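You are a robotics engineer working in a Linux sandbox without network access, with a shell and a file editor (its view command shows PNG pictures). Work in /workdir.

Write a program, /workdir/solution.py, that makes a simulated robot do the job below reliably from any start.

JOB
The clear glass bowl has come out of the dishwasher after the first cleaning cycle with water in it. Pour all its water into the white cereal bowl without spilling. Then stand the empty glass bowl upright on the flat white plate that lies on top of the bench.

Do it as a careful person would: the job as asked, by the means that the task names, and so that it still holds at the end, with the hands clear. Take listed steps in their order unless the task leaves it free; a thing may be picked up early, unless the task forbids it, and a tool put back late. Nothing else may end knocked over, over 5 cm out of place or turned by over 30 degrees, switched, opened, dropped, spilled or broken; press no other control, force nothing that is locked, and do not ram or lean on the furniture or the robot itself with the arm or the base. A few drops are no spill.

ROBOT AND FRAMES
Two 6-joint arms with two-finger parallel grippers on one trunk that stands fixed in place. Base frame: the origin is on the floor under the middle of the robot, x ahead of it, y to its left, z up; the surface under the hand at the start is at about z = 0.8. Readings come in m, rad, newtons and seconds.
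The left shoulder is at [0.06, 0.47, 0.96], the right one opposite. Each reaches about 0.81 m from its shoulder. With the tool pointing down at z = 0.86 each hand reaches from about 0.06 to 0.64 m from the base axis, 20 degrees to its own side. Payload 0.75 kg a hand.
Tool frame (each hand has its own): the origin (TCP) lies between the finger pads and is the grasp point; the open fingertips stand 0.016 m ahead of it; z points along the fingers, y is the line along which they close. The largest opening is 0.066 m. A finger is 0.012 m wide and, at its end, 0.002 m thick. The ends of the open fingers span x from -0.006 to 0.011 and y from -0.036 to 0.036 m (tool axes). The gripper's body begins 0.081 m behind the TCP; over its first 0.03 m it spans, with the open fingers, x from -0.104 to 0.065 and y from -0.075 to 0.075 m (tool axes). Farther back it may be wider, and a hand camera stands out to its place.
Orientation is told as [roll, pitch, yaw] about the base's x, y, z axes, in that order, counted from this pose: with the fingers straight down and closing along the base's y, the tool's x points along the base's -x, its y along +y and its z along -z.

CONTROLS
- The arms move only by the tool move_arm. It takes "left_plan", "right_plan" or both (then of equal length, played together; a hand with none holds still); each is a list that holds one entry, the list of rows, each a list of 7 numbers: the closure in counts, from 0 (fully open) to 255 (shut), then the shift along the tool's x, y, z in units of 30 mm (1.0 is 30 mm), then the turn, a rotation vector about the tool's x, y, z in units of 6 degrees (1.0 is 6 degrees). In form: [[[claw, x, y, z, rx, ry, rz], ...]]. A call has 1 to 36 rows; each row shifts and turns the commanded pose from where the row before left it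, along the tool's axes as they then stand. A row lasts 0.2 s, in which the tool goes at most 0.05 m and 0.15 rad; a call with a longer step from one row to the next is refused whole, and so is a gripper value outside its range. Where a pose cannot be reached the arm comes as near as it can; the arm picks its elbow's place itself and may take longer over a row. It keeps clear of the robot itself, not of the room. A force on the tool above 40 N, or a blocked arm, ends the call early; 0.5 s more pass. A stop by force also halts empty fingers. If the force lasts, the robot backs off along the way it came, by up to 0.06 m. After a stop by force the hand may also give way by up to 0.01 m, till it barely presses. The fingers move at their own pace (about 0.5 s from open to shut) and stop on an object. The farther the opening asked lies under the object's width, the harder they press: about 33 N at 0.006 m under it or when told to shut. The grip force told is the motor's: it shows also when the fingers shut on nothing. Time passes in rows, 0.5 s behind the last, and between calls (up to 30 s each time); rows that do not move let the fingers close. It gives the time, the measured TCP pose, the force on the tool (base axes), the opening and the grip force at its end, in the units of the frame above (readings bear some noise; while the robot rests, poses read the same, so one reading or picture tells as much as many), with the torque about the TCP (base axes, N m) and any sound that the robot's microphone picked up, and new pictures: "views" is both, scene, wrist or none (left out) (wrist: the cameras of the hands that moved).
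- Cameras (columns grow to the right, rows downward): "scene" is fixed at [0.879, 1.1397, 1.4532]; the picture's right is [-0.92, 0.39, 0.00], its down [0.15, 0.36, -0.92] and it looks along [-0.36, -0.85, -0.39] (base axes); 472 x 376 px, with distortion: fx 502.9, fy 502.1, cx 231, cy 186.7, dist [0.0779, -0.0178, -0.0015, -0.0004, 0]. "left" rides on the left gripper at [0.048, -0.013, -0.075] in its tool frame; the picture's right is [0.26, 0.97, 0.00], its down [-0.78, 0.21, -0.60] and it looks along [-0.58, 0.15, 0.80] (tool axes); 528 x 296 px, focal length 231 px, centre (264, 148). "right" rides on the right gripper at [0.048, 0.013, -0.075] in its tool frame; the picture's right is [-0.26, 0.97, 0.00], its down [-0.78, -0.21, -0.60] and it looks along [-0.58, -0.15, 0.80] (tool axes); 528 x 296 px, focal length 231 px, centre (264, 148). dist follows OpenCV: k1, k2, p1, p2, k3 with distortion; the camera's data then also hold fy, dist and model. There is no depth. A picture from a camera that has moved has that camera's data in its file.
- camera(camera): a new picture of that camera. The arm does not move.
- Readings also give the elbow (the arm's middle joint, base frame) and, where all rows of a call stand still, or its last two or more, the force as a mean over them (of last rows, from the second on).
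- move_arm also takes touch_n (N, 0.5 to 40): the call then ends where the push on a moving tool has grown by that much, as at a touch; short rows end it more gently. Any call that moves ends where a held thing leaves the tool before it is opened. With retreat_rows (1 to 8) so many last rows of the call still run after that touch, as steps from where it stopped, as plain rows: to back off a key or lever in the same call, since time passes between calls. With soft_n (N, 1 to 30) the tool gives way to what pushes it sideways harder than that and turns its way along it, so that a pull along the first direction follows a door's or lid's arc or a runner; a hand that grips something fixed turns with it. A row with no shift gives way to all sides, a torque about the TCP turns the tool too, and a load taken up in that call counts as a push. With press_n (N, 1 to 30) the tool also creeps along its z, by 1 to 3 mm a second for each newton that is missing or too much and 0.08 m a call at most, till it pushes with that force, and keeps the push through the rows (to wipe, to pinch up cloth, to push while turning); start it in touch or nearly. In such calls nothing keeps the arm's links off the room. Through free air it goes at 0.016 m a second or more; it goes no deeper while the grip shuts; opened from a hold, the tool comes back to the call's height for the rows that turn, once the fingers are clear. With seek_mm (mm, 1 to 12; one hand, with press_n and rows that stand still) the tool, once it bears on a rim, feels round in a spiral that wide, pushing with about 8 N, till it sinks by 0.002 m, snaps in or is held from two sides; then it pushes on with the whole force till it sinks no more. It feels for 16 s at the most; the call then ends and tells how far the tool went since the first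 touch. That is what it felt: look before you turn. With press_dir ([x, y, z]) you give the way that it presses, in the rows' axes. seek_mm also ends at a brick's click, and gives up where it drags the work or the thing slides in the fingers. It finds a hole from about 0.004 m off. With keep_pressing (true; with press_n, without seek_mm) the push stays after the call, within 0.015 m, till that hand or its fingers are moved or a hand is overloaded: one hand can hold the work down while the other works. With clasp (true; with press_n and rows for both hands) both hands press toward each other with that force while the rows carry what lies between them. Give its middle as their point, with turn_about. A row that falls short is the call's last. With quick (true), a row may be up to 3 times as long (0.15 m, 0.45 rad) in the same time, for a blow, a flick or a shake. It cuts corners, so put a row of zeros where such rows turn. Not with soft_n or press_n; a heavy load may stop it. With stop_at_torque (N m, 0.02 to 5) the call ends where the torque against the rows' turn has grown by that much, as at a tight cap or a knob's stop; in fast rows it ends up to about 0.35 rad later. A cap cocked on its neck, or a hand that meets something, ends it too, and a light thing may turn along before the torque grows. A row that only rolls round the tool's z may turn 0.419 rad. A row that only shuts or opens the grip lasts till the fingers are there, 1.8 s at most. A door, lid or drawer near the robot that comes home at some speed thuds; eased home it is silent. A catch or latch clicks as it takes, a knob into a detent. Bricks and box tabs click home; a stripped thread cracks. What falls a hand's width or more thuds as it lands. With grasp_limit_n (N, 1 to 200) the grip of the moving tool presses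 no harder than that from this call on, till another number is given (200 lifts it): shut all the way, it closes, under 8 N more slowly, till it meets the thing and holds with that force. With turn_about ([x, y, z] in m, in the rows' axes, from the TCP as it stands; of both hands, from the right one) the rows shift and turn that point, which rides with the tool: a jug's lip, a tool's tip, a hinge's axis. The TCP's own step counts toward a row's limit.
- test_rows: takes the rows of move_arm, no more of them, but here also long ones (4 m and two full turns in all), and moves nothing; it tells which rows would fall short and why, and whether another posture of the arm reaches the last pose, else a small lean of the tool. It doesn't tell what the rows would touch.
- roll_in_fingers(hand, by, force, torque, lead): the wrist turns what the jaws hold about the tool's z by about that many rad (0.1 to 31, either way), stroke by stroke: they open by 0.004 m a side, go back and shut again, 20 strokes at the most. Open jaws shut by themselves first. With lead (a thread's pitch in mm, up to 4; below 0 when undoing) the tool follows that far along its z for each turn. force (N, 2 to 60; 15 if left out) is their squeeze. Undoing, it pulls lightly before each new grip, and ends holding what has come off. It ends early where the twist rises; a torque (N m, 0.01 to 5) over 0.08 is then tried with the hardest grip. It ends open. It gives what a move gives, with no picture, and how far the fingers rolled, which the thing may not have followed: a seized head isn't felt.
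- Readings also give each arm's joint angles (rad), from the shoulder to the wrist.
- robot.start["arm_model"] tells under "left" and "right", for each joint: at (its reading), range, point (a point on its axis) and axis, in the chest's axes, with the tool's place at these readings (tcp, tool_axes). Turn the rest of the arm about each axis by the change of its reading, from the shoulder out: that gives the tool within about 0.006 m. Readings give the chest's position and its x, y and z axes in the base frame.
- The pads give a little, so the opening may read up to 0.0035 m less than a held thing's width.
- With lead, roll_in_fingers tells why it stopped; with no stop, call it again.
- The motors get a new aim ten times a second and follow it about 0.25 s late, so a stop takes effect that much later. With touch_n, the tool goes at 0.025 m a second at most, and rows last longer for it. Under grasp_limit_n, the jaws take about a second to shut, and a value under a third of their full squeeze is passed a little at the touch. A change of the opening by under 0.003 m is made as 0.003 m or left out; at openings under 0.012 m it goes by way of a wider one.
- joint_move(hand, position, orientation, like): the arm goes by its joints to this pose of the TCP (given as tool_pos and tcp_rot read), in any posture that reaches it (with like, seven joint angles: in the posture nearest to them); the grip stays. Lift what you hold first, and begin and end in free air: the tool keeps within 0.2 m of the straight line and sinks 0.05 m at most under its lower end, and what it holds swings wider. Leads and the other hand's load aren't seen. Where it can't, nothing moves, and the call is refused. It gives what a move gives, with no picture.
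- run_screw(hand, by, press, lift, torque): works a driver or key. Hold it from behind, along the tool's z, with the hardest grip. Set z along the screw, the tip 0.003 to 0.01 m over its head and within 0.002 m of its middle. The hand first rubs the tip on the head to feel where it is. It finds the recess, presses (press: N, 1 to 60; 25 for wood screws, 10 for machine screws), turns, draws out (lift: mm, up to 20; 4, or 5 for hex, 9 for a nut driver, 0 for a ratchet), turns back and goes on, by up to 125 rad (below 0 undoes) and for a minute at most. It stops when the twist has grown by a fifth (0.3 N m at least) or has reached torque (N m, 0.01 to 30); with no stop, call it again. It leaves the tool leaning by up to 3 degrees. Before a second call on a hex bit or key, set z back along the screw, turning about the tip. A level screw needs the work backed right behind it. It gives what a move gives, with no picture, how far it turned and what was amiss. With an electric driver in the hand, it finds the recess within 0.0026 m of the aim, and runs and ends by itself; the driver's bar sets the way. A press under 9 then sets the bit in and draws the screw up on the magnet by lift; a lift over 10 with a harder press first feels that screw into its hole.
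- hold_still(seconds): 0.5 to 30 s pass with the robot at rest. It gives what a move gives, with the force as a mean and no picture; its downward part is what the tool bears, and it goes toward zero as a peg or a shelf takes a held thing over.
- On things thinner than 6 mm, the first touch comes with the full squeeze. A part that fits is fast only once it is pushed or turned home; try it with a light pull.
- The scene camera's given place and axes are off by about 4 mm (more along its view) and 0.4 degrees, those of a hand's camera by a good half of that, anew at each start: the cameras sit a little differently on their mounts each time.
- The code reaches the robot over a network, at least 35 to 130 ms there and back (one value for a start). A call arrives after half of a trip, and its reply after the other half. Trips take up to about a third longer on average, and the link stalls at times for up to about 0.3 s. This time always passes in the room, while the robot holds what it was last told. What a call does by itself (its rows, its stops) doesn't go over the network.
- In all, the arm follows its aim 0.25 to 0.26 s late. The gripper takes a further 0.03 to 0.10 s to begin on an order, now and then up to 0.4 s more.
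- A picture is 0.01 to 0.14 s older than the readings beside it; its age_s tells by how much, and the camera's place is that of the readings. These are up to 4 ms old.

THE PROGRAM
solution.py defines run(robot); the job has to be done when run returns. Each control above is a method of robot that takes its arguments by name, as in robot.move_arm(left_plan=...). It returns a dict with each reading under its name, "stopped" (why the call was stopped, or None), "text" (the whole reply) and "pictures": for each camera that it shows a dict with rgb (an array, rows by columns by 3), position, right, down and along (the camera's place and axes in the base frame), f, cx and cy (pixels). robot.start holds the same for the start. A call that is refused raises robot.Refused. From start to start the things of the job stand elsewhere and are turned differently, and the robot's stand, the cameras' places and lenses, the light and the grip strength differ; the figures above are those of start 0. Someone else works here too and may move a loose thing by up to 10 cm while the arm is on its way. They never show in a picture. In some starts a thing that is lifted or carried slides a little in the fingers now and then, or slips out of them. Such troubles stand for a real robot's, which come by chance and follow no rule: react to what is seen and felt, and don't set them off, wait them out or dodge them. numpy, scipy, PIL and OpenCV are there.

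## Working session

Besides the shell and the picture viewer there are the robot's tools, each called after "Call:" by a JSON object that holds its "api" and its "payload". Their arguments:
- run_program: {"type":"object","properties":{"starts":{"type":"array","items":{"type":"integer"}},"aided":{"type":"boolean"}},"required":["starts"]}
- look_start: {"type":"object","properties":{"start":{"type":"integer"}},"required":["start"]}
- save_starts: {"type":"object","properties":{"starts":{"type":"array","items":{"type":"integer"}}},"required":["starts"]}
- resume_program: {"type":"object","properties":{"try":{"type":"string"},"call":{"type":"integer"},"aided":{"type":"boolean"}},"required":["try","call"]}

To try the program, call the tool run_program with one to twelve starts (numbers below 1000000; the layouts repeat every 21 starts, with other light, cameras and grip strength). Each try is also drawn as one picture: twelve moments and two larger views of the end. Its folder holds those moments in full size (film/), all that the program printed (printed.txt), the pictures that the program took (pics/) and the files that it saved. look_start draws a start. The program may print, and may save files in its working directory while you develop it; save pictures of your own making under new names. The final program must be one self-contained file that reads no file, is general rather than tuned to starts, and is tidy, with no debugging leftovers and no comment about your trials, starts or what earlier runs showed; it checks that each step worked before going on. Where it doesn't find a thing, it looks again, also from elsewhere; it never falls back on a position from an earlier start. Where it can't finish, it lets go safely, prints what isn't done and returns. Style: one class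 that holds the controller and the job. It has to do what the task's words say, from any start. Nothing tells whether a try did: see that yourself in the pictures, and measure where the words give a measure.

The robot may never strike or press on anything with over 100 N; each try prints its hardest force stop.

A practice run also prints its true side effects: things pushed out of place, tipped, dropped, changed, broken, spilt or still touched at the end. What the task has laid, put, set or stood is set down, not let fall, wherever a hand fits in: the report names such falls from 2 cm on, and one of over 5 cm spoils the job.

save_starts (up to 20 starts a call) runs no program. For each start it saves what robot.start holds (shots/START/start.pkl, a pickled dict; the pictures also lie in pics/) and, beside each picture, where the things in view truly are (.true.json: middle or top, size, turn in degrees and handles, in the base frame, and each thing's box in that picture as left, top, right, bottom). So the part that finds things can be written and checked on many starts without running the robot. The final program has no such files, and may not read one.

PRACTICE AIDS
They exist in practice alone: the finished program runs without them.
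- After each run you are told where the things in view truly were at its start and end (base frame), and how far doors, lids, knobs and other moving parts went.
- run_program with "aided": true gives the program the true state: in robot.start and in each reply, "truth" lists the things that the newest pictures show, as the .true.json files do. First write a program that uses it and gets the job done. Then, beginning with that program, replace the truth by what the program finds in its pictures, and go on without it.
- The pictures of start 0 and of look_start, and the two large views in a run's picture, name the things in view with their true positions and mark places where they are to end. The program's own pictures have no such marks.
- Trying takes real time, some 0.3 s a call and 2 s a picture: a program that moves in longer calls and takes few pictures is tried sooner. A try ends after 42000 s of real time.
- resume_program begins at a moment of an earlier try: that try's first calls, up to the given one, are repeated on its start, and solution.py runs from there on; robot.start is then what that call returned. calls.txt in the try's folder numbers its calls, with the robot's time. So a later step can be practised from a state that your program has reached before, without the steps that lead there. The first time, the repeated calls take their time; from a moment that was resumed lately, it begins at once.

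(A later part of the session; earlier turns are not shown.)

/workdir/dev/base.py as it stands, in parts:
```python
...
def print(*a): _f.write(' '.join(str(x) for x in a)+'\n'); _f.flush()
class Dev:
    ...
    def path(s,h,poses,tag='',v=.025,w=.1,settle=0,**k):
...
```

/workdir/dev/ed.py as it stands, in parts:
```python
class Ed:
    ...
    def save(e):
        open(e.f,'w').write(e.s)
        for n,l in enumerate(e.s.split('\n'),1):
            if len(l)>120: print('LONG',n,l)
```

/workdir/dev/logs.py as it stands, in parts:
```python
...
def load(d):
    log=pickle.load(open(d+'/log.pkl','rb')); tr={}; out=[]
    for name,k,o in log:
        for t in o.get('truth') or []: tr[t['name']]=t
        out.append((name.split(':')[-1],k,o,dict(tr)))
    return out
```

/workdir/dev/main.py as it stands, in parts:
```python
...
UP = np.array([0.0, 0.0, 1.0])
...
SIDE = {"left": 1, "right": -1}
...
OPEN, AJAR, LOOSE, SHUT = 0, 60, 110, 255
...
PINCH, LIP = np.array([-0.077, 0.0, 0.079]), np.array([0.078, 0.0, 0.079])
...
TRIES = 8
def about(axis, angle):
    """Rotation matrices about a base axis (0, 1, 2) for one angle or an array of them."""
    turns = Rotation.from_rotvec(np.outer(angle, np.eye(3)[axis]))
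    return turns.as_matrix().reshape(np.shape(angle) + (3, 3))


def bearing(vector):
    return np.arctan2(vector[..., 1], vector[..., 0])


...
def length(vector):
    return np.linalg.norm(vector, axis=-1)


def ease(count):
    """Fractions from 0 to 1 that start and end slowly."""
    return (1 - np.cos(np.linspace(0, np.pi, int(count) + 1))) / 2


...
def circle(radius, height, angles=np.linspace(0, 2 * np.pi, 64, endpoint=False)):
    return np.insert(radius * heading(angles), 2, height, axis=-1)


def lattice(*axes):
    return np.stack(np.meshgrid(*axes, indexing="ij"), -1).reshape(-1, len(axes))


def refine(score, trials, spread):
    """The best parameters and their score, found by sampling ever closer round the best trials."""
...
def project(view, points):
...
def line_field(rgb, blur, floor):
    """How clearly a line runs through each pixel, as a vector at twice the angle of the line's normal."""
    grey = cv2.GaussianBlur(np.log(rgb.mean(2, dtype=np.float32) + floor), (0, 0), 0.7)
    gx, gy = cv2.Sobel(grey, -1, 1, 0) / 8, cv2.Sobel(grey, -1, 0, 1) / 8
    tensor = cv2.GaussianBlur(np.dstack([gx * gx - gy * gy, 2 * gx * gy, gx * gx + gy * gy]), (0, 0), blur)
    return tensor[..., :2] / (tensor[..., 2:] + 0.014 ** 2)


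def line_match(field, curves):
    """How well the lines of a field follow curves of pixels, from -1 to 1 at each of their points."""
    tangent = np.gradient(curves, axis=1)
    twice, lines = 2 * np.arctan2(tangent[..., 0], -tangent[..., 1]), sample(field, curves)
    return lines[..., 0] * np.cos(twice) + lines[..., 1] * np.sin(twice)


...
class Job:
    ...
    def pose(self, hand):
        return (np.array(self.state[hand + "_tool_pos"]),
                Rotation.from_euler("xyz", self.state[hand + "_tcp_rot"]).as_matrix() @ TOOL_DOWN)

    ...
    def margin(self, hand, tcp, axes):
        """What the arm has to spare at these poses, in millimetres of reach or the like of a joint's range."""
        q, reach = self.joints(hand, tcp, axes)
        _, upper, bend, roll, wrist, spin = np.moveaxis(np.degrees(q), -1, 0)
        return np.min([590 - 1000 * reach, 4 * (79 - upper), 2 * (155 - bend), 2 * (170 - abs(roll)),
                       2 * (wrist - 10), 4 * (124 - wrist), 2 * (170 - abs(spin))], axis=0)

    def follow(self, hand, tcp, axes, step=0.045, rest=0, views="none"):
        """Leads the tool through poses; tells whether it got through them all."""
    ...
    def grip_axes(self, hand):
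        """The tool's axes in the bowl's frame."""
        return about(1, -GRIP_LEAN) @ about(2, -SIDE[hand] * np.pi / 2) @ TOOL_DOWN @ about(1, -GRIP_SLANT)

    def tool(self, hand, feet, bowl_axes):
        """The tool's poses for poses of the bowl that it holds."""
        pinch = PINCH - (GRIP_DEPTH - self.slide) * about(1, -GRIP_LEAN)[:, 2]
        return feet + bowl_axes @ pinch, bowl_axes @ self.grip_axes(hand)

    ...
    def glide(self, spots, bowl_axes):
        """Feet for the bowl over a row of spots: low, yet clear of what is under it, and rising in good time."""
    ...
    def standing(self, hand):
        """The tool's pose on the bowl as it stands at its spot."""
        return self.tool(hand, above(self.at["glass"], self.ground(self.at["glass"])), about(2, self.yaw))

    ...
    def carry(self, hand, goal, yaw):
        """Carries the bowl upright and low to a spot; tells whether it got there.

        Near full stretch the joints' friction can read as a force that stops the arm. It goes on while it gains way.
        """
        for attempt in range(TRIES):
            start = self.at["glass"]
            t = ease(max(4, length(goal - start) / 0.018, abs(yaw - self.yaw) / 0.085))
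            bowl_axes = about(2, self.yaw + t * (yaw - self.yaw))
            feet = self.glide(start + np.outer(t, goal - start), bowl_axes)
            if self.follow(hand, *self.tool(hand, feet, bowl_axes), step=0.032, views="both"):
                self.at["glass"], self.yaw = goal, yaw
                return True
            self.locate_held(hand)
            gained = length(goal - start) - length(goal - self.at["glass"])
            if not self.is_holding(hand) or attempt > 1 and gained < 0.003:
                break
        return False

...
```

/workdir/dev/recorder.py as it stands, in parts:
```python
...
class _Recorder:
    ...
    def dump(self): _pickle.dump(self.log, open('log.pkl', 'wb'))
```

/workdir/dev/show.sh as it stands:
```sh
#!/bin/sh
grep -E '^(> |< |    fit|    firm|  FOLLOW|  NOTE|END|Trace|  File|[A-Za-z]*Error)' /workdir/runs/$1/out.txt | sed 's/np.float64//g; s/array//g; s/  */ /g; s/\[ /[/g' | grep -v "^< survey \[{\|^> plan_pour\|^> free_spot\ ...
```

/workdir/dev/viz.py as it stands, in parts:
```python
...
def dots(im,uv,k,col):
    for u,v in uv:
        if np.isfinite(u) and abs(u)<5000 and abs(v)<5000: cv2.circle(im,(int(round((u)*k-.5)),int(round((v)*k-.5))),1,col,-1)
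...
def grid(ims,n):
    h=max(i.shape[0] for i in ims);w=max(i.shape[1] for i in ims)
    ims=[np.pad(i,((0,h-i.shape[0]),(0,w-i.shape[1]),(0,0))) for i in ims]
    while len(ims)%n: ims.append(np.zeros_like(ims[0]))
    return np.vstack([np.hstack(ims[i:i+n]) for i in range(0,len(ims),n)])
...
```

```bash
cd /workdir; cp dev/main.py solution.py; grep -E '^(    firm|  FOLLOW|> take|> pour|< pour|< take|> put_aside)' runs/033_start1065/out.txt | sed 's/np.float64//g; s/array//g; s/  */ /g' | cut -c1-200; echo; sh dev/show.sh 033_start1061 190 110
```

```text
> take left 1.35 t 14.2
 firm 16 left True slide 0 [-4.97 -5.91 0. 0.51] w 0.0046 27.6 droop [ -3. 7. -28.] ctr [0.371, 0.12, 0.856] tilt 1 tool [16. 49. 11.]
< take True
> pour left [1.35 1.35 0. ] t 25.9
 firm 17 left False slide 0 [-6.88 0.49 15.42 0.39] w 0.0046 27.3 droop [ 2. 1. -19.] ctr [0.311, 0.146, 0.866] tilt 2 tool [18. 49. 13.]
< pour False
> put_aside left t 27.5
> take left 1.35 t 33.1
 firm 28 left False slide 28 [ 33.54 -11.3 5.26 0.39] w 0.0067 26.4 droop [ -2. 6. -24.] ctr [0.3, 0.149, 0.856] tilt 2 tool [19. 50. 12.]
< take False
> take left 1.35 t 48.3
 firm 39 left False slide 28 [ 30.23 -16.91 -0. 0.47] w 0.0085 26.7 droop [ -2. 7. -21.] ctr [0.302, 0.148, 0.862] tilt 3 tool [ 7. 46. 5.]
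< take False
> take left 1.35 t 64.0
 firm 50 left True slide 0 [-4.54 -5.47 -0.04 0.43] w 0.0046 27.1 droop [ -1. 7. -22.] ctr [0.284, 0.149, 0.861] tilt 1 tool [17. 47. 12.]
< take True
> pour left [1.35 1.35 0. ] t 74.1
 firm 51 left False slide 0 [-3.89 5.46 16.6 0.39] w 0.0046 26.8 droop [-2. 2. -2.] ctr [0.307, 0.147, 0.875] tilt 3 tool [19. 49. 13.]
< pour False
> put_aside left t 75.7
> take left 1.35 t 81.3
 firm 62 left False slide 28 [ 33.28 -14.11 4.22 0.4 ] w 0.0067 27.6 droop [ -2. 7. -25.] ctr [0.298, 0.147, 0.857] tilt 1 tool [19. 49. 10.]
< take False
> take left 1.35 t 96.4
 firm 73 left False slide 28 [31.76 -9.84 0.26 0.45] w 0.0087 27.0 droop [ -1. 8. -22.] ctr [0.293, 0.147, 0.86] tilt 2 tool [ 7. 47. 7.]
< take False
> take left 1.176 t 112.0
 firm 84 left False slide 0 [-2.43 8.27 16.08 0.38] w 0.0055 27.1 droop [ -2. 7. -22.] ctr [0.285, 0.145, 0.863] tilt 0 tool [14. 47. 11.]
< take False
> take left 1.176 t 127.3
 firm 95 left True slide 0 [-4.71 7.17 12.4 0.37] w 0.0076 27.6 droop [ -2. 7. -25.] ctr [0.278, 0.14, 0.856] tilt 3 tool [19. 49. 12.]
< take True
> pour left [1.176 1.176 0. ] t 137.9
 firm 96 left True slide 0 [-3.97 8.08 13.05 0.38] w 0.0074 27.4 droop [ 1. 4. -18.] ctr [0.278, 0.16, 0.866] tilt 3 tool [15. 48. 11.]
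 firm 97 left False slide 28 [33.98 -0.15 -1.61 0.38] w 0.0074 26.5 droop [ 1. 1. -13.] ctr [0.312, 0.232, 0.961] tilt 34 tool [13. 52. 12.]
< pour False
> put_aside left t 144.9
> take left 1.176 t 150.9
 firm 108 left True slide 0 [-4.97 8.49 8.73 0.46] w 0.0076 27.1 droop [ -1. 8. -21.] ctr [0.27, 0.16, 0.865] tilt 1 tool [ 9. 47. 7.]
< take True
> pour left [1.176 1.176 0. ] t 160.1
 firm 109 left False slide 28 [ 30.82 -20.03 -0.01 0.46] w 0.0076 26.6 droop [ 0. 4. -4.] ctr [0.281, 0.157, 0.879] tilt 2 tool [11. 47. 8.]
< pour False
> put_aside left t 161.7
> take left 1.176 t 166.9
 firm 119 left True slide 2 [ 1.67 1.57 -0. 0.53] w 0.0055 26.9 droop [ -1. 9. -21.] ctr [0.281, 0.161, 0.868] tilt 3 tool [ 6. 48. 13.]
< take True
> pour left [1.176 1.176 0. ] t 176.4
 firm 120 left True slide 1 [ 1.47 0.32 -0.01 0.53] w 0.0055 26.8 droop [-1. 5. -4.] ctr [0.283, 0.16, 0.876] tilt 1 tool [10. 49. 14.]
 firm 121 left True slide 0 [-0.79 2.64 -0.41 0.42] w 0.0055 26.8 droop [ 1. 2. -15.] ctr [0.318, 0.233, 0.955] tilt 29 tool [ 8. 55. 15.]
< pour True
 firm 124 left True slide 0 [-0.07 2.53 -0.07 0.53] w 0.0055 27.2 droop [ 1. 7. -3.] ctr [0.284, 0.162, 0.894] tilt 1 tool [10. 49. 13.]
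> take right 1.085 t 210.8
 firm 139 right True slide 8 [ 8.11 -1.54 0.1 0.61] w 0.0053 26.9 droop [ -4. -6. -23.] ctr [0.327, 0.027, 0.86] tilt 2 tool [ 7. -64. 16.]
< take True
 firm 140 right True slide 7 [ 7.16 -0.49 0.02 0.56] w 0.0055 26.9 droop [-4. 1. 0.] ctr [0.411, -0.245, 0.9] tilt 1 tool [ 10. -61. 19.]

> survey plate cereal glass t 0.0
 fit 7 scene plate 0.05 [0.529 -0.266] 0.81 move [-6. -26.] err [2. -23.]
 fit 7 scene cereal 0.05 [0.49 0.181] 0.89 move [-5. -9.] err [1. -10.]
< survey ('plate', ([0.535, -0.24 ]), ([8., 3.])) ('cereal', ([0.495, 0.19 ]), ([6., -1.])) ('glass', ([0.56, 0.01]), ([-19., 10.]))
< plan_pour (48, ([27., 57., 30.]))
< plan_pour (-201, ([-13., -43., -15.]))
> measure left cereal t 11.0
 fit 8 wrist cereal 0.12 [0.501 0.2 ] 0.95 move [6. 10.] err [12. 9.]
 fit 9 scene cereal 0.04 [0.49 0.18] 0.89 move [-10. -20.] err [1. -11.]
< measure ('plate', ([0.535, -0.24 ]), ([8., 3.])) ('cereal', ([0.497, 0.197]), ([8., 6.])) ('glass', ([0.56, 0.01]), ([-19., 10.]))
 fit 9 scene cereal 0.11 [0.49 0.18] 0.89 move [-0. -0.] err [1. -11.]
< plan_pour (49, ([28., 58., 15.]))
< free_spot [0.41 -0.025]
> take left 0.489 t 15.0
 fit 10 wrist glass 0.12 [0.579 0.013] 0.58 move [19. 3.] err [0. 13.]
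 fit 11 wrist glass 0.016 [0.577 0.01 ] 0.39 move [-2. -3.] err [-2. 10.]
 fit 11 wrist glass 0.1 [0.578 0.01 ] 0.39 move [-1. -4.] err [-1. 10.]
 fit 12 wrist glass 0.016 [0.576 0.015] 0.35 move [-1. 5.] err [-3. 15.]
 fit 12 wrist glass 0.1 [0.576 0.015] 0.35 move [-1. 5.] err [-3. 15.]
 firm 15 left True slide 18 [18.33 1.73 -2.08 0.53] w 0.0046 31.3 droop [-7. 5. -35.] ctr [0.572, 0.012, 0.851] tilt 3 tool [-3. 64. 19.]
< take True
> pour left [0.489 1.012 0.262] t 26.7
> carry left [0.356 0.065] 0.489 t 26.7
 NOTE 16 move_arm:follow<follow<carry<g ['stopped in row 3 (left hand): the force on the tool passed its limit at 40 N (the readings are from after the stop); the commanded pose is now the m
 FOLLOW FAILED 16 left stopped in row 3 (left hand): the force on the tool passed its limit at 40 N (the readings are from after the stop); the commanded pose is now the measured one [-8.5, 
 NOTE 17 move_arm:follow<follow<carry<g ['stopped in row 3 (left hand): the force on the tool passed its limit at 40 N (the readings are from after the stop); the commanded pose is now the m
 FOLLOW FAILED 17 left stopped in row 3 (left hand): the force on the tool passed its limit at 40 N (the readings are from after the stop); the commanded pose is now the measured one [-20.1,
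 NOTE 18 move_arm:follow<follow<carry<g ['stopped in row 4 (left hand): the force on the tool passed its limit at 40 N (the readings are from after the stop); the commanded pose is now the m
 FOLLOW FAILED 18 left stopped in row 4 (left hand): the force on the tool passed its limit at 40 N (the readings are from after the stop); the commanded pose is now the measured one [-12.1,
 NOTE 19 move_arm:follow<follow<carry<g ['stopped in row 4 (left hand): the force on the tool passed its limit at 40 N (the readings are from after the stop); the commanded pose is now the m
 FOLLOW FAILED 19 left stopped in row 4 (left hand): the force on the tool passed its limit at 40 N (the readings are from after the stop); the commanded pose is now the measured one [-19.7,
 NOTE 20 move_arm:follow<follow<carry<g ['stopped in row 4 (left hand): the force on the tool passed its limit at 40 N (the readings are from after the stop); the commanded pose is now the m
 FOLLOW FAILED 20 left stopped in row 4 (left hand): the force on the tool passed its limit at 40 N (the readings are from after the stop); the commanded pose is now the measured one [-17.9,
 NOTE 21 move_arm:follow<follow<carry<g ['stopped in row 4 (left hand): the force on the tool passed its limit at 40 N (the readings are from after the stop); the commanded pose is now the m
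 FOLLOW FAILED 21 left stopped in row 4 (left hand): the force on the tool passed its limit at 40 N (the readings are from after the stop); the commanded pose is now the measured one [-11.0,
 NOTE 22 move_arm:follow<follow<carry<g ['stopped in row 4 (left hand): the force on the tool passed its limit at 40 N (the readings are from after the stop); the commanded pose is now the m
 FOLLOW FAILED 22 left stopped in row 4 (left hand): the force on the tool passed its limit at 40 N (the readings are from after the stop); the commanded pose is now the measured one [-9.3, 
 firm 23 left True slide 16 [15.64 -1.98 -1.82 0.64] w 0.0046 31.3 droop [2. -0. 4.] ctr [0.353, 0.056, 0.932] tilt 5 tool [-1. 57. 22.]
 fit 23 scene cereal 0.11 [0.485 0.191] 0.89 move [-6. 11.] err [2. -10.]
< has_moved True
< plan_pour (48, ([29., 59., 15.]))
> carry left [0.352 0.074] 0.501 t 38.7
 firm 24 left True slide 17 [17.35 -0.15 -0.54 0.61] w 0.0046 31.1 droop [2. -1. -6.] ctr [0.35, 0.065, 0.898] tilt 5 tool [-1. 57. 22.]
 fit 24 scene cereal 0.11 [0.485 0.191] 0.89 move [-0. -0.] err [2. -10.]
 firm 25 left True slide 15 [14.97 -0.01 -2.51 0.62] w 0.0046 31.4 droop [-3. 1. -6.] ctr [0.401, 0.133, 0.984] tilt 28 tool [-1. 59. 23.]
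 fit 25 scene cereal 0.11 [0.485 0.191] 0.89 move [0. -0.] err [2. -10.]
< pour True
 firm 28 left True slide 18 [17.53 0.02 -1.17 0.66] w 0.0044 31.0 droop [2. -2. 8.] ctr [0.35, 0.064, 0.924] tilt 5 tool [-1. 57. 22.]
> carry left [0.41 -0.025] 0.092 t 59.4
> set_down left t 61.4
 fit 33 wrist glass 0.12 [0.409 -0.027] 0.6 move [-1. -2.] err [-3. 14.]
< has_water False
> measure right plate t 68.8
 fit 35 wrist plate 0.12 [0.534 -0.245] 0.93 move [-1. -5.] err [7. -2.]
 fit 36 scene plate 0.04 [0.529 -0.264] 0.88 move [-5. -20.] err [2. -21.]
< measure ('plate', ([0.532, -0.248]), ([5., -5.])) ('cereal', ([0.492, 0.208]), ([9., 7.])) ('glass', ([0.409, -0.027]), ([-3., 14.]))
> take right 0.903 t 75.2
 fit 37 wrist glass 0.12 [0.416 -0.042] 0.56 move [7. -15.] err [4. -1.]
 fit 38 wrist glass 0.016 [0.407 -0.041] 0.55 move [-9. 1.] err [-5. 0.]
 fit 38 wrist glass 0.1 [0.407 -0.041] 0.55 move [-9. 1.] err [-5. 0.]
 fit 39 wrist glass 0.016 [0.404 -0.042] 0.44 move [-3. -1.] err [-8. -1.]
 fit 39 wrist glass 0.1 [0.404 -0.042] 0.44 move [-3. -1.] err [-8. -1.]
 firm 43 right True slide 0 [-1.08 1.2 0. 0.46] w 0.0053 31.1 droop [-5. -5. -26.] ctr [0.407, -0.044, 0.859] tilt 2 tool [7. -62. 17.]
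< take True
> carry right [0.532 -0.248] -0.739 t 89.5
 fit 44 scene plate 0.11 [0.53 -0.262] 0.77 move [1. 3.] err [3. -19.]
 firm 44 right True slide 0 [-1.79 -1.23 0.62 0.49] w 0.0053 31.2 droop [-5. 1. -6.] ctr [0.524, -0.249, 0.892] tilt 0 tool [6. -59. 16.]
> set_down right t 94.2
 fit 48 wrist glass 0.12 [0.533 -0.246] 0.45 move [1. 2.] err [3. -0.]
 fit 49 scene plate 0.11 [0.529 -0.264] 0.82 move [0. 0.] err [2. -21.]
END t 104.8 calls 51
```

```bash
cd /workdir; cat dev/recorder.py; cat dev/logs.py; cat dev/t9.py; ls runs | cut -c1-3 | uniq -c | tr '\n' ' '; ls runs/*/log.pkl | wc -l
```

```text
import pickle as _pickle, builtins as _builtins, time as _time, traceback as _traceback
np.set_printoptions(precision=3, suppress=True, linewidth=160)
class _Recorder:
    def __init__(self, robot):
        self._robot = robot; self.start = robot.start; self.Refused = robot.Refused
        self.log = [('start', {}, robot.start)]; self.tag = ''; self.truth = {}
        self.out = open('out.txt', 'w'); self._update(robot.start)
    def _update(self, o):
        for t in o.get('truth') or []: self.truth[t['name']] = t
    def say(self, *a): self.out.write(' '.join(str(x) for x in a) + '\n'); self.out.flush()
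    def __getattr__(self, name):
        def call(**k):
            import sys
            f = sys._getframe(1); names = []
            while f and len(names) < 4: names.append(f.f_code.co_name); f = f.f_back
            o = getattr(self._robot, name)(**k); self._update(o)
            self.log.append((name + ':' + (self.tag or '<'.join(names)), k, o))
            extra = [l for l in o.get('text', '').split('\n') if not l.startswith(('left_', 'right_', 'chest', 'time_s', 'left joints', 'right joints', 'taken', 'stops so far'))]
            if extra: self.say('  NOTE', len(self.log) - 1, self.log[-1][0], extra)
            return o
        return call
    def dump(self): _pickle.dump(self.log, open('log.pkl', 'wb'))
import pickle, glob, numpy as np
NAMES={'glass':'glass bowl','cereal':'used cereal bowl','plate':'side plate'}
def runs(pat='00[78]_start*'): return sorted(glob.glob('/workdir/runs/'+pat),key=lambda p:int(p.split('start')[-1]))
def load(d):
    log=pickle.load(open(d+'/log.pkl','rb')); tr={}; out=[]
    for name,k,o in log:
        for t in o.get('truth') or []: tr[t['name']]=t
        out.append((name.split(':')[-1],k,o,dict(tr)))
    return out
import logs,sys,glob,os,numpy as np,main as M
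from scipy.spatial.transform import Rotation
for d in sorted(glob.glob('/workdir/runs/'+sys.argv[1])):
    if not os.path.exists(d+'/log.pkl'): continue
    L=logs.load(d)
    for i,(tag,k,o,tr) in enumerate(L):
        if tag.startswith('follow<follow<pour') and o.get('pictures') and 'glass bowl' in tr:
            a=L[i-1][3]; 
            def rel(tr):
                g,c=tr['glass bowl'],tr['used cereal bowl']; v=np.subtract(g['centre'],c['centre']); return 'dist %.0f z %.0f tilt %s'%(1000*np.hypot(*v[:2]),1000*(g['centre'][2]-.84),g.get('tilt'))
            print(d[14:].ljust(13),i,'start',rel(a),'| check',rel(tr),'| cereal moved %.0f'%(1000*np.linalg.norm(np.subtract(L[-1][3]['used cereal bowl']['centre'],a['used cereal bowl']['centre']))))
      1 003       4 004       8 005       1 006       6 007      12 008       8 009       3 010       1 011       1 012       1 013       1 014       1 015       1 016       1 017       1 018       1 019       1 020       1 021       1 022       1 023       6 024      12 025       1 026       1 027      12 028      12 029       6 030      11 031      12 032       2 033 93
```

```bash
cd /workdir/dev; cat > firmdata.py <<'E'
"""Collects every is_firm picture of the traced runs, with the true place of the bowl in the tool frame."""
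import logs,glob,os,re,pickle,numpy as np,main as M
from scipy.spatial.transform import Rotation
out=[]
for d in sorted(glob.glob('/workdir/runs/0[123]*')):
    if not (os.path.exists(d+'/log.pkl') and os.path.exists(d+'/out.txt')): continue
    lines=[l.split() for l in open(d+'/out.txt') if l.startswith('    firm')]
    if not lines: continue
    L=logs.load(d)
    for l in lines:
        i,h=int(l[1]),l[2]; tag,k,o,tr=L[i]
        if h not in o.get('pictures',{}): continue
        now={t['name']:t for t in o.get('truth') or []}
        j=i
        while h+'_tool_pos' not in L[j][2]: j-=1
        st=L[j][2]
        p=np.array(st[h+'_tool_pos']); A=Rotation.from_euler('xyz',st[h+'_tcp_rot']).as_matrix()@M.TOOL_DOWN
        t=now.get('glass bowl')
        out.append(dict(run=os.path.basename(d),i=i,hand=h,pic=o['pictures'][h],tcp=p,axes=A,truth=t,w=st[h+'_gripper_width'],verdict=l[3],tag=tag,
                        rel=None if t is None else A.T@(np.array(t['centre'])-p)))
pickle.dump(out,open('firm.pkl','wb'))
print(len(out),sum(o['truth'] is not None for o in out)); print(out[-1]['truth'])
import collections; print(collections.Counter((o['run'][:3],o['verdict']) for o in out))
E
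python3 firmdata.py; python3 - <<'E'
import sys; sys.path.insert(0,'/workdir/dev')
import logs,numpy as np,main as M
from scipy.spatial.transform import Rotation
np.set_printoptions(precision=3,suppress=True,linewidth=200)
L=logs.load('/workdir/runs/033_start1061')
for i in range(12,25):
    tag,k,o,tr=L[i]
    if 'left_tool_pos' not in o: continue
    rows=np.array(k['left_plan'][0])
    print(i,tag[:22],'n',len(rows),'pos',o['left_tool_pos'],'F',o['left_ft_force'],'q',np.array(o['left_joint angles'])[[0,1,3,4,5,6]],'g',tr['glass bowl']['centre'],'c',tr['used cereal bowl']['centre'][:2]); 
    if i>14: print(rows[:5,1:4].ravel()*30)
E
```

```text
384 384
{'name': 'glass bowl', 'centre': [0.411, -0.245, 0.9], 'size': [0.16, 0.156, 0.079], 'yaw': -71.0, 'tilt': 1, 'foot_top_z': [0.859, 0.942]}
Counter({('028', 'True'): 84, ('025', 'True'): 75, ('029', 'True'): 75, ('024', 'True'): 39, ('030', 'True'): 36, ('010', 'True'): 18, ('033', 'True'): 18, ('028', 'False'): 9, ('029', 'False'): 9, ('033', 'False'): 9, ('030', 'False'): 6, ('024', 'False'): 3, ('025', 'False'): 2, ('010', 'False'): 1})
12 follow<follow<take<g n 1 pos [0.4977, 0.0574, 0.9125] F [-16.5, 16.3, -0.8] q [ 0.735  0.665  1.117  0.077  0.97  -1.236] g [0.579, 0.0, 0.84] c [0.489, 0.191]
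13 follow<follow<take<g n 7 pos [0.5158, 0.0381, 0.8383] F [-17.3, 17.0, 2.1] q [ 0.74   0.855  1.019  0.073  0.878 -1.227] g [0.579, 0.0, 0.84] c [0.489, 0.191]
14 follow<follow<take<g n 2 pos [0.5167, 0.0361, 0.8388] F [-18.4, 17.4, -0.1] q [ 0.742  0.857  1.016  0.072  0.871 -1.227] g [0.578, 0.008, 0.844] c [0.489, 0.191]
15 follow<follow<take<g n 5 pos [0.5112, 0.0398, 0.8502] F [-4.9, 4.7, -11.5] q [ 0.744  0.859  0.956  0.07   0.99  -1.215] g [0.572, 0.012, 0.851] c [0.489, 0.191]
[-1.876  3.283 -8.824 -1.876  3.283 -8.824 -1.876  3.283 -8.824 -1.876  3.283 -8.824 -1.876  3.283 -8.824]
16 follow<follow<carry<g n 13 pos [0.5028, 0.044, 0.8478] F [-8.5, 6.2, -0.1] q [ 0.747  0.859  0.956  0.07   1.037 -1.201] g [0.564, 0.017, 0.845] c [0.489, 0.191]
[ -5.122   1.202 -24.098  -3.951   0.523 -12.021  -6.901  -6.376 -13.961  -8.877 -12.565 -15.844  -9.37  -17.592 -17.61 ]
17 follow<follow<carry<g n 14 pos [0.4973, 0.0524, 0.8433] F [-20.1, 18.1, -2.5] q [ 0.745  0.829  1.025  0.061  1.011 -1.203] g [0.558, 0.025, 0.84] c [0.489, 0.191]
[ -4.107   4.693 -27.206  -4.387   5.652 -26.979  -4.662   6.604 -26.716  -2.136  -3.617  -1.98   -7.808  -7.428 -14.16 ]
18 follow<follow<carry<g n 15 pos [0.4923, 0.0577, 0.8446] F [-12.1, 12.0, -1.1] q [ 0.745  0.812  1.049  0.059  1.021 -1.201] g [0.553, 0.03, 0.84] c [0.489, 0.191]
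[ -3.768   4.941 -27.613  -4.071   5.73  -27.417  -4.371   6.514 -27.195  -4.668   7.291 -26.947  -2.06   -3.802  -0.977]
19 follow<follow<carry<g n 14 pos [0.4847, 0.0643, 0.8465] F [-19.7, 18.7, -3.4] q [ 0.745  0.778  1.103  0.059  1.014 -1.199] g [0.546, 0.037, 0.841] c [0.489, 0.191]
[ -3.341   4.149 -27.489  -3.706   5.049 -27.291  -4.067   5.942 -27.059  -4.425   6.828 -26.792  -2.57   -4.421  -1.099]
20 follow<follow<carry<g n 14 pos [0.4776, 0.0711, 0.8484] F [-17.9, 16.5, -3.7] q [ 0.745  0.75   1.148  0.059  1.016 -1.199] g [0.538, 0.044, 0.841] c [0.489, 0.191]
[ -3.345   3.951 -29.079  -3.768   4.989 -28.867  -4.187   6.019 -28.612  -4.602   7.039 -28.314  -4.989  -0.088 -12.028]
21 follow<follow<carry<g n 14 pos [0.4696, 0.0785, 0.8505] F [-11.0, 11.2, -2.9] q [ 0.745  0.717  1.199  0.059  1.012 -1.197] g [0.53, 0.051, 0.842] c [0.489, 0.192]
[ -2.774   2.898 -25.347  -3.096   3.713 -25.203  -3.416   4.522 -25.029  -3.732   5.326 -24.825  -4.044   6.122 -24.591]
22 follow<follow<carry<g n 13 pos [0.4611, 0.0859, 0.8658] F [-9.3, 9.4, -3.5] q [ 0.745  0.651  1.269  0.061  1.    -1.196] g [0.522, 0.059, 0.858] c [0.485, 0.199]
[ -3.078   2.867 -31.295  -3.63    4.231 -31.08   -4.176   5.584 -30.797  -4.716   6.924 -30.445  -3.476  -4.58   -0.965]
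23 follow<follow<carry<g n 13 pos [0.2971, 0.0326, 0.9323] F [-0.8, 4.2, 0.3] q [ 1.218  0.412  1.484 -0.415  1.103  0.269] g [0.353, 0.056, 0.932] c [0.483, 0.201]
[ -2.795   2.584 -27.491  -3.245   3.722 -27.31   -3.691   4.851 -27.075  -4.132   5.97  -26.787  -3.568  -4.307  -0.844]
24 follow<follow<carry<g n 5 pos [0.2945, 0.0406, 0.8982] F [4.5, -11.7, -4.0] q [ 1.222  0.438  1.562 -0.443  1.026  0.328] g [0.35, 0.065, 0.898] c [0.483, 0.201]
[ 4.858 -7.524 22.856  1.344  0.092 -0.251  3.245  0.23  -0.604  3.245  0.245 -0.599  1.344  0.107 -0.246]
```

```bash
cd /workdir; cat > dev/exp_stop.py <<'E'


def run(robot):
    import pickle, types
    np.set_printoptions(precision=3, suppress=True, linewidth=160)
    now = robot.start
    first = pickle.loads(FIRST)
    j = Job(types.SimpleNamespace(start=first)); j.robot = robot; j.state = now
    j.at = dict(glass=np.array([0.576, 0.015]), cereal=np.array([0.497, 0.197]), plate=np.array([0.535, -0.24]))
    j.yaw, j.slide, j.sag = 0.489, 0.018, 0.025
    h = "left"; j.claw[h] = SHUT
    j.aim[h] = j.pose(h)[0] + [0.007, -0.005, 0.035], j.standing(h)[1]
    start, goal = j.at["glass"], np.array([0.356, 0.065])
    t = ease(max(4, length(goal - start) / 0.018))
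    bowl_axes = about(2, j.yaw + 0 * t)
    feet = j.glide(start + np.outer(t, goal - start), bowl_axes)
    P, A = j.tool(h, feet, bowl_axes)
    print(P, j.margin(h, P, A))
    for a, b in ((0, 1), (1, 4), (4, 7), (7, 99)):
        ok = j.follow(h, P[a:b], A[a:b], step=STEP, views="wrist")
        print(a, b, ok, j.state["stopped"], j.state["left_tool_pos"], j.state["left_ft_force"], [t["centre"] for t in j.state["truth"] if t["name"] == "glass bowl"])
        if not ok: break
E
cat > dev/mkexp.py <<'E'
import pickle,sys,numpy as np
s=pickle.load(open('/workdir/runs/033_start1061/log.pkl','rb'))[0][2]
s=dict(s); s['pictures']={k:{a:b for a,b in v.items() if a!='rgb'} for k,v in s['pictures'].items()}
open('/workdir/solution.py','w').write(open('/workdir/dev/main.py').read()+'\nFIRST=%r\nSTEP=%s\n'%(pickle.dumps(s),sys.argv[1])+open('/workdir/dev/'+sys.argv[2]).read())
E
python3 dev/mkexp.py 0.008 exp_stop.py; sed -n 14,17p runs/033_start1061/calls.txt
```

```text
14 25.1 s move_arm
15 26.7 s move_arm
16 27.8 s move_arm
17 29.0 s move_arm
```

Call:
{"api": "resume_program", "payload": {"try": "033_start1061", "call": 15, "aided": true}}

```text
start 1061: the program ran to its end; ended at 30 s after 2 calls; force stops 1, the hardest at 40 N; side effects: glass bowl is still touched; glass bowl does not stay where it was left; picture: runs/034_start1061/film.png
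truly, at the start (base frame, m): glass bowl middle [0.579, 0.0, 0.84], turned -90.0 degrees; used cereal bowl middle [0.489, 0.191, 0.834], turned 2.0 degrees; side plate middle [0.527, -0.243, 0.81], turned 88.0 degrees
truly, at the end (base frame, m): glass bowl middle [0.532, -0.018, 0.852], turned -81.0 degrees; used cereal bowl middle [0.489, 0.191, 0.834], turned 2.0 degrees; side plate middle [0.527, -0.243, 0.81], turned 88.0 degrees; spoon middle [0.765, 0.05, 0.809], turned -82.0 degrees; used mug middle [0.4, -0.468, 0.847], turned -90.0 degrees; right bench drawer middle [0.49, -0.313, 0.674], slid to 0.0 (shut 0.0, open 0.42); kitchen scale tare button middle [0.764, -0.255, 0.819], slid to -0.0 (shut 0.0, open 0.002); toothbrush middle [0.785, 0.25, 0.808], turned -85.0 degrees; kitchen scale middle [0.85, -0.2, 0.809], turned -90.0 degrees
truly, parts that move: left bench drawer slides from 0 (shut) to 420 (open) mm: 0 at the start, 0 to 0 on the way, 0 at the end; kitchen scale tare button slides from 0 (shut) to 2 (open) mm: -0 at the start, -0 to -0 on the way, -0 at the end; right bench drawer slides from 0 (shut) to 420 (open) mm: 0 at the start, 0 to 0 on the way, 0 at the end
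[[ 0.515 -0.017  0.908]
 [ 0.512 -0.016  0.92 ]
 [ 0.501 -0.014  0.932]
 [ 0.483 -0.01   0.944]
 [ 0.46  -0.005  0.956]
 [ 0.434  0.001  0.956]
 [ 0.405  0.008  0.956]
 [ 0.377  0.014  0.956]
 [ 0.35   0.02   0.956]
 [ 0.327  0.025  0.944]
 [ 0.31   0.029  0.932]
 [ 0.299  0.032  0.92 ]
 [ 0.295  0.033  0.908]] [-35.67  -35.42  -29.909 -19.96   -6.806  11.9    31.197  49.605  65.875  83.211  96.871 104.184 100.556]
0 1 True None [0.4725, 0.0086, 0.8536] [7.6, -8.2, -17.6] [[0.533, -0.019, 0.852]]
1 4 False stopped in row 3 (left hand): the force on the tool passed its limit at 40 N (the readings are from after the stop); the commanded pose is now the measured one [0.471, 0.0098, 0.8541] [4.6, -5.5, 1.3] [[0.532, -0.018, 0.852]]
```

```bash
cd /workdir; cat > dev/mkexp.py <<'E'
import pickle,sys,numpy as np
sys.path.insert(0,'/workdir/dev'); import main as M
from scipy.spatial.transform import Rotation
L=pickle.load(open('/workdir/runs/033_start1061/log.pkl','rb')); s=L[0][2]
p=np.array(s['left_tool_pos']); r=Rotation.from_euler('xyz',s['left_tcp_rot']).as_matrix()@M.TOOL_DOWN
for n,k,o in L[1:16]:
    for row in k.get('left_plan',[[]])[0]:
        p=p+r@np.array(row[1:4])*0.03; r=r@Rotation.from_rotvec(np.radians(np.array(row[4:])*6)).as_matrix()
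s=dict(s,aim=(p,r)); s['pictures']={k:{a:b for a,b in v.items() if a!='rgb'} for k,v in s['pictures'].items()}
open('/workdir/solution.py','w').write(open('/workdir/dev/main.py').read()+'\nFIRST=%r\nSTEP=%s\n'%(pickle.dumps(s),sys.argv[1])+open('/workdir/dev/'+sys.argv[2]).read())
print(p)
E
python3 - <<'E'
s=open('/workdir/dev/exp_stop.py').read()
s=s.replace('j.aim[h] = j.pose(h)[0] + [0.007, -0.005, 0.035], j.standing(h)[1]','j.aim[h] = first["aim"]; j.yaw = bearing((j.aim[h][1] @ j.grip_axes(h).T)[:, 0])')
s=s.replace('about(2, j.yaw + 0 * t)','about(2, j.yaw + (0.489 - j.yaw) * t)')
open('/workdir/dev/exp_stop.py','w').write(s)
E
python3 dev/mkexp.py 0.008 exp_stop.py
```

```text
[0.51773158 0.03515752 0.88471383]
```

Call:
{"api": "resume_program", "payload": {"try": "033_start1061", "call": 15, "aided": true}}

```text
start 1061: the program ran to its end; ended at 29 s after 2 calls; force stops 1, the hardest at 40 N; side effects: glass bowl is still touched; glass bowl does not stay where it was left; picture: runs/035_start1061/film.png
truly, at the start (base frame, m): glass bowl middle [0.579, 0.0, 0.84], turned -90.0 degrees; used cereal bowl middle [0.489, 0.191, 0.834], turned 2.0 degrees; side plate middle [0.527, -0.243, 0.81], turned 88.0 degrees
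truly, at the end (base frame, m): glass bowl middle [0.564, 0.018, 0.845], turned -81.0 degrees; used cereal bowl middle [0.489, 0.191, 0.834], turned 2.0 degrees; side plate middle [0.527, -0.243, 0.81], turned 88.0 degrees; spoon middle [0.765, 0.05, 0.809], turned -82.0 degrees; used mug middle [0.4, -0.468, 0.847], turned -90.0 degrees; toothbrush middle [0.785, 0.25, 0.808], turned -85.0 degrees; right bench drawer middle [0.49, -0.313, 0.674], slid to 0.0 (shut 0.0, open 0.42); kitchen scale tare button middle [0.764, -0.255, 0.819], slid to -0.0 (shut 0.0, open 0.002); kitchen scale middle [0.85, -0.2, 0.809], turned -90.0 degrees; spray bottle middle [0.93, 0.16, 0.935], turned -90.0 degrees
truly, parts that move: kitchen scale tare button slides from 0 (shut) to 2 (open) mm: -0 at the start, -0 to -0 on the way, -0 at the end; right bench drawer slides from 0 (shut) to 420 (open) mm: 0 at the start, 0 to 0 on the way, 0 at the end
[[0.511 0.037 0.908]
 [0.507 0.037 0.92 ]
 [0.495 0.037 0.932]
 [0.476 0.037 0.944]
 [0.453 0.036 0.956]
 [0.426 0.035 0.956]
 [0.397 0.035 0.956]
 [0.37  0.034 0.956]
 [0.345 0.033 0.956]
 [0.324 0.033 0.944]
 [0.308 0.033 0.932]
 [0.299 0.033 0.92 ]
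 [0.295 0.033 0.908]] [ 27.607  27.625  32.74   41.423  51.565  65.223  76.869  85.555  91.199  98.59  104.072 103.13  100.556]
0 1 True None [0.5056, 0.0443, 0.8484] [19.6, -17.7, -18.5] [[0.567, 0.017, 0.847]]
1 4 False stopped in row 3 (left hand): the force on the tool passed its limit at 40 N (the readings are from after the stop); the commanded pose is now the measured one [0.5026, 0.0452, 0.8485] [-2.5, 2.9, -0.9] [[0.564, 0.018, 0.845]]
```

```bash
cd /workdir; python3 - <<'E'
s=open('/workdir/dev/exp_stop.py').read()
a=s.index('    print(P, j.margin')
s=s[:a]+'''    p, r = j.aim[h]
    def tell(ok):
        print(ok, (j.state["stopped"] or "")[:20], j.aim[h][0], j.state["left_tool_pos"], j.state["left_ft_force"], np.array(j.state["left_joint angles"])[[1, 3]], [t["centre"] for t in j.state["truth"] if t["name"] == "glass bowl"])
        return ok
    for dz in (0.02, 0.04, 0.06, 0.075):
        if not tell(j.follow(h, p + dz * UP, r, step=STEP, views="wrist")): return
    P[:7, 2] = np.maximum(P[:7, 2], p[2] + 0.075)
    for a, b in ((0, 3), (3, 5), (5, 7), (7, 99)):
        if not tell(j.follow(h, P[a:b], A[a:b], step=0.032, views="wrist")): return
'''
open('/workdir/dev/exp_stop2.py','w').write(s)
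E
python3 dev/mkexp.py 0.012 exp_stop2.py
```

```text
[0.51773158 0.03515752 0.88471383]
```

Call:
{"api": "resume_program", "payload": {"try": "033_start1061", "call": 15, "aided": true}}

```text
start 1061: the program ran to its end; ended at 32 s after 5 calls; force stops 1, the hardest at 40 N; side effects: glass bowl is still touched; picture: runs/036_start1061/film.png
truly, at the start (base frame, m): glass bowl middle [0.579, 0.0, 0.84], turned -90.0 degrees; used cereal bowl middle [0.489, 0.191, 0.834], turned 2.0 degrees; side plate middle [0.527, -0.243, 0.81], turned 88.0 degrees
truly, at the end (base frame, m): glass bowl middle [0.57, 0.012, 0.895], turned -81.0 degrees; used cereal bowl middle [0.489, 0.191, 0.834], turned 2.0 degrees; side plate middle [0.527, -0.243, 0.81], turned 88.0 degrees; spoon middle [0.765, 0.05, 0.809], turned -82.0 degrees; used mug middle [0.4, -0.468, 0.847], turned -90.0 degrees; toothbrush middle [0.785, 0.25, 0.808], turned -85.0 degrees; kitchen scale tare button middle [0.764, -0.255, 0.819], slid to -0.0 (shut 0.0, open 0.002); right bench drawer middle [0.49, -0.313, 0.674], slid to 0.0 (shut 0.0, open 0.42); kitchen scale middle [0.85, -0.2, 0.809], turned -90.0 degrees; spray bottle middle [0.93, 0.16, 0.935], turned -90.0 degrees
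truly, parts that move: kitchen scale tare button slides from 0 (shut) to 2 (open) mm: -0 at the start, -0 to -0 on the way, -0 at the end; right bench drawer slides from 0 (shut) to 420 (open) mm: 0 at the start, 0 to 0 on the way, 0 at the end
True  [0.518 0.035 0.905] [0.5106, 0.0398, 0.8597] [1.0, -1.5, -14.6] [0.86  0.918] [[0.572, 0.013, 0.859]]
True  [0.518 0.035 0.925] [0.511, 0.0395, 0.8733] [7.9, -6.4, -16.5] [0.86  0.869] [[0.572, 0.012, 0.872]]
True  [0.518 0.035 0.945] [0.5126, 0.0378, 0.8918] [8.5, -7.2, -16.2] [0.862 0.803] [[0.574, 0.01, 0.89]]
True  [0.518 0.035 0.96 ] [0.5135, 0.0373, 0.9053] [8.8, -8.6, -16.3] [0.864 0.754] [[0.574, 0.01, 0.904]]
False stopped in row 2 (le [0.509 0.039 0.898] [0.5093, 0.0389, 0.8984] [-22.9, 20.6, -8.5] [0.862 0.777] [[0.57, 0.012, 0.895]]
```

```bash
cd /workdir; python3 - <<'E'
s=open('dev/main.py').read()
def sub(a,b):
    global s
    assert s.count(a)==1,a
    s=s.replace(a,b)
sub('''        """Carries the bowl upright and low to a spot; tells whether it got there.
''','''        """Carries the bowl upright and low to a spot, round the cereal bowl; tells whether it got there.
''')
sub('''        for attempt in range(TRIES):
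            start = self.at["glass"]
''','''        for attempt in range(2 * TRIES):
            start = self.at["glass"]
''')
sub('''            feet = self.glide(start + np.outer(t, goal - start), bowl_axes)
''','''            way = start + np.outer(t, goal - start) - self.at["cereal"]
            way *= np.clip(min(0.2, *length(way[[0, -1]])) / length(way), 1, 1.4)[:, None]
            feet = self.glide(self.at["cereal"] + way, bowl_axes)
''')
open('dev/main.py','w').write(s)
s=open('/workdir/dev/exp_stop.py').read()
a=s.index('    t = ease(')
s=s[:a]+'''    follow = j.follow
    def told(*a, **k):
        ok = follow(*a, **k)
        print(ok, (j.state["stopped"] or "")[:18], j.state["left_tool_pos"], j.state["left_ft_force"], np.array(j.state["left_joint angles"])[[0, 1, 3]], [t["centre"] for t in j.state["truth"] if "bowl" in t["name"]])
        return ok
    j.follow = told
    print(j.carry(h, goal, 0.489))
'''
open('/workdir/dev/exp_stop3.py','w').write(s)
E
python3 dev/mkexp.py 0.012 exp_stop3.py
```

```text
[0.51773158 0.03515752 0.88471383]
```

Call:
{"api": "resume_program", "payload": {"try": "033_start1061", "call": 15, "aided": true}}

```text
start 1061: the program ran to its end; ended at 39 s after 8 calls; force stops 7, the hardest at 40 N; side effects: glass bowl is still touched; glass bowl does not stay where it was left; picture: runs/037_start1061/film.png
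truly, at the start (base frame, m): glass bowl middle [0.579, 0.0, 0.84], turned -90.0 degrees; used cereal bowl middle [0.489, 0.191, 0.834], turned 2.0 degrees; side plate middle [0.527, -0.243, 0.81], turned 88.0 degrees
truly, at the end (base frame, m): glass bowl middle [0.354, 0.056, 0.934], turned -35.0 degrees; used cereal bowl middle [0.484, 0.201, 0.834], turned -1.0 degrees; side plate middle [0.527, -0.243, 0.81], turned 88.0 degrees; used mug middle [0.4, -0.468, 0.847], turned -90.0 degrees
truly, parts that move: kitchen scale tare button slides from 0 (shut) to 2 (open) mm: -0 at the start, -0 to -0 on the way, -0 at the end; right bench drawer slides from 0 (shut) to 420 (open) mm: 0 at the start, 0 to 0 on the way, 0 at the end
False stopped in row 3 ( [0.5027, 0.044, 0.8433] [-19.5, 16.5, -4.1] [0.749 0.857 0.976] [[0.564, 0.017, 0.841], [0.489, 0.191, 0.834]]
False stopped in row 3 ( [0.4976, 0.0493, 0.8436] [-21.1, 19.9, -3.0] [0.749 0.838 1.007] [[0.559, 0.022, 0.84], [0.489, 0.191, 0.834]]
False stopped in row 4 ( [0.4899, 0.0569, 0.8444] [-20.0, 19.1, -2.3] [0.749 0.801 1.073] [[0.551, 0.03, 0.84], [0.489, 0.191, 0.834]]
False stopped in row 4 ( [0.4832, 0.0635, 0.8455] [-15.0, 13.9, -1.7] [0.749 0.773 1.115] [[0.544, 0.036, 0.841], [0.489, 0.191, 0.834]]
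False stopped in row 4 ( [0.4758, 0.071, 0.847] [-12.7, 13.0, -1.8] [0.749 0.742 1.168] [[0.537, 0.044, 0.841], [0.489, 0.191, 0.834]]
False stopped in row 4 ( [0.4667, 0.0784, 0.8575] [-6.4, 5.9, -1.8] [0.749 0.698 1.211] [[0.528, 0.052, 0.849], [0.488, 0.192, 0.834]]
False stopped in row 4 ( [0.4584, 0.0856, 0.8681] [-15.9, 14.7, -4.4] [0.75  0.639 1.285] [[0.519, 0.059, 0.861], [0.484, 0.2, 0.834]]
True  [0.2983, 0.0319, 0.9341] [0.4, -0.7, 2.0] [1.218 0.41  1.48 ] [[0.354, 0.056, 0.934], [0.484, 0.201, 0.834]]
True
```

```bash
cd /workdir; python3 - <<'E'
s=open('dev/main.py').read()
def sub(a,b):
    global s
    assert s.count(a)==1,a
    s=s.replace(a,b)
sub('''            if self.follow(hand, *self.tool(hand, feet, bowl_axes), step=0.032, views="both"):
''','''            skip = 4 if attempt else 0
            if self.follow(hand, *self.tool(hand, feet[skip:], bowl_axes[skip:]), step=0.032, views="both"):
''')
open('dev/main.py','w').write(s)
E
python3 dev/mkexp.py 0.012 exp_stop3.py
```

```text
[0.51773158 0.03515752 0.88471383]
```

Call:
{"api": "resume_program", "payload": {"try": "033_start1061", "call": 15, "aided": true}}

```text
start 1061: the program ran to its end; ended at 33 s after 4 calls; force stops 3, the hardest at 40 N; side effects: glass bowl is still touched; picture: runs/038_start1061/film.png
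truly, at the start (base frame, m): glass bowl middle [0.579, 0.0, 0.84], turned -90.0 degrees; used cereal bowl middle [0.489, 0.191, 0.834], turned 2.0 degrees; side plate middle [0.527, -0.243, 0.81], turned 88.0 degrees
truly, at the end (base frame, m): glass bowl middle [0.356, 0.056, 0.921], turned -35.0 degrees; used cereal bowl middle [0.489, 0.191, 0.834], turned 2.0 degrees; side plate middle [0.527, -0.243, 0.81], turned 88.0 degrees; used mug middle [0.4, -0.468, 0.847], turned -90.0 degrees
truly, parts that move: kitchen scale tare button slides from 0 (shut) to 2 (open) mm: -0 at the start, -0 to -0 on the way, -0 at the end; right bench drawer slides from 0 (shut) to 420 (open) mm: 0 at the start, 0 to 0 on the way, 0 at the end
False stopped in row 3 ( [0.5038, 0.0436, 0.8444] [-8.2, 6.4, -1.3] [0.747 0.857 0.97 ] [[0.565, 0.017, 0.842], [0.489, 0.191, 0.834]]
False stopped in row 4 ( [0.4735, 0.0405, 0.8436] [-19.2, 19.3, -2.3] [0.806 0.792 1.093] [[0.536, 0.02, 0.84], [0.489, 0.191, 0.834]]
False stopped in row 5 ( [0.4335, 0.0425, 0.8486] [-12.7, 15.5, -3.2] [0.88  0.709 1.225] [[0.497, 0.03, 0.843], [0.489, 0.191, 0.834]]
True  [0.3005, 0.0319, 0.921] [3.2, -8.0, 0.1] [1.213 0.424 1.504] [[0.356, 0.056, 0.921], [0.489, 0.191, 0.834]]
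True
```

```bash
cd /workdir; cp dev/main.py solution.py; cd dev; cat > fv.py <<'E'
import pickle,numpy as np,cv2,main as M,viz,sys
from scipy.spatial.transform import Rotation
D=pickle.load(open('firm.pkl','rb'))
J=M.Job.__new__(M.Job)
def curve(o,trials,a0=-25,a1=75,n=36):
    wall=M.about(1,-M.GRIP_LEAN); bowl=o['axes']@J.grip_axes(o['hand']).T
    arc=M.circle(-M.PINCH[0],M.PINCH[2],np.pi-M.SIDE[o['hand']]*np.radians(np.linspace(a0,a1,n)))-M.PINCH
    turn=Rotation.from_rotvec(trials[:,1:]@wall[:,:2].T).as_matrix()
    rim=arc@np.swapaxes(turn,1,2)+(M.GRIP_DEPTH-trials[:,None,:1])*wall[:,2]
    return M.project(o['pic'],o['tcp']+rim@bowl.T)
def old(o):
    field=M.line_field(o['pic']['rgb'],2.5,20)
    def score(t): return M.line_match(field,curve(o,t)).mean(1)-0.25*abs(t[:,1:]).sum(1)-2*np.maximum(t[:,0],0)
    return M.refine(score,M.lattice(np.arange(-0.012,0.03,0.002),np.linspace(-0.3,0.3,11),np.linspace(-0.1,0.2,5)),[0.001,0.02,0.02])
def draw(o,b,m,uv=None):
    im=o['pic']['rgb'].copy()
    viz.dots(im,curve(o,b[None])[0] if uv is None else uv,1,(255,0,0))
    cv2.putText(im,f"{o['run'][:3]}.{o['run'][9:]}:{o['i']} s{b[0]*1000:.0f} sw{np.degrees(b[1]):.0f} h{np.degrees(b[2]):.0f} m{m:.2f} z{o['rel'][2]*1000:.0f} t{o['truth']['tilt']}",(3,16),0,0.55,(255,255,0),2)
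    return im
if __name__=='__main__':
    ims=[draw(o,*old(o)) for o in D if o['run']=='033_start1065'][:12]
    viz.save('o.png',viz.grid(ims,3))
E
python3 fv.py
```

```text
(no output)
```

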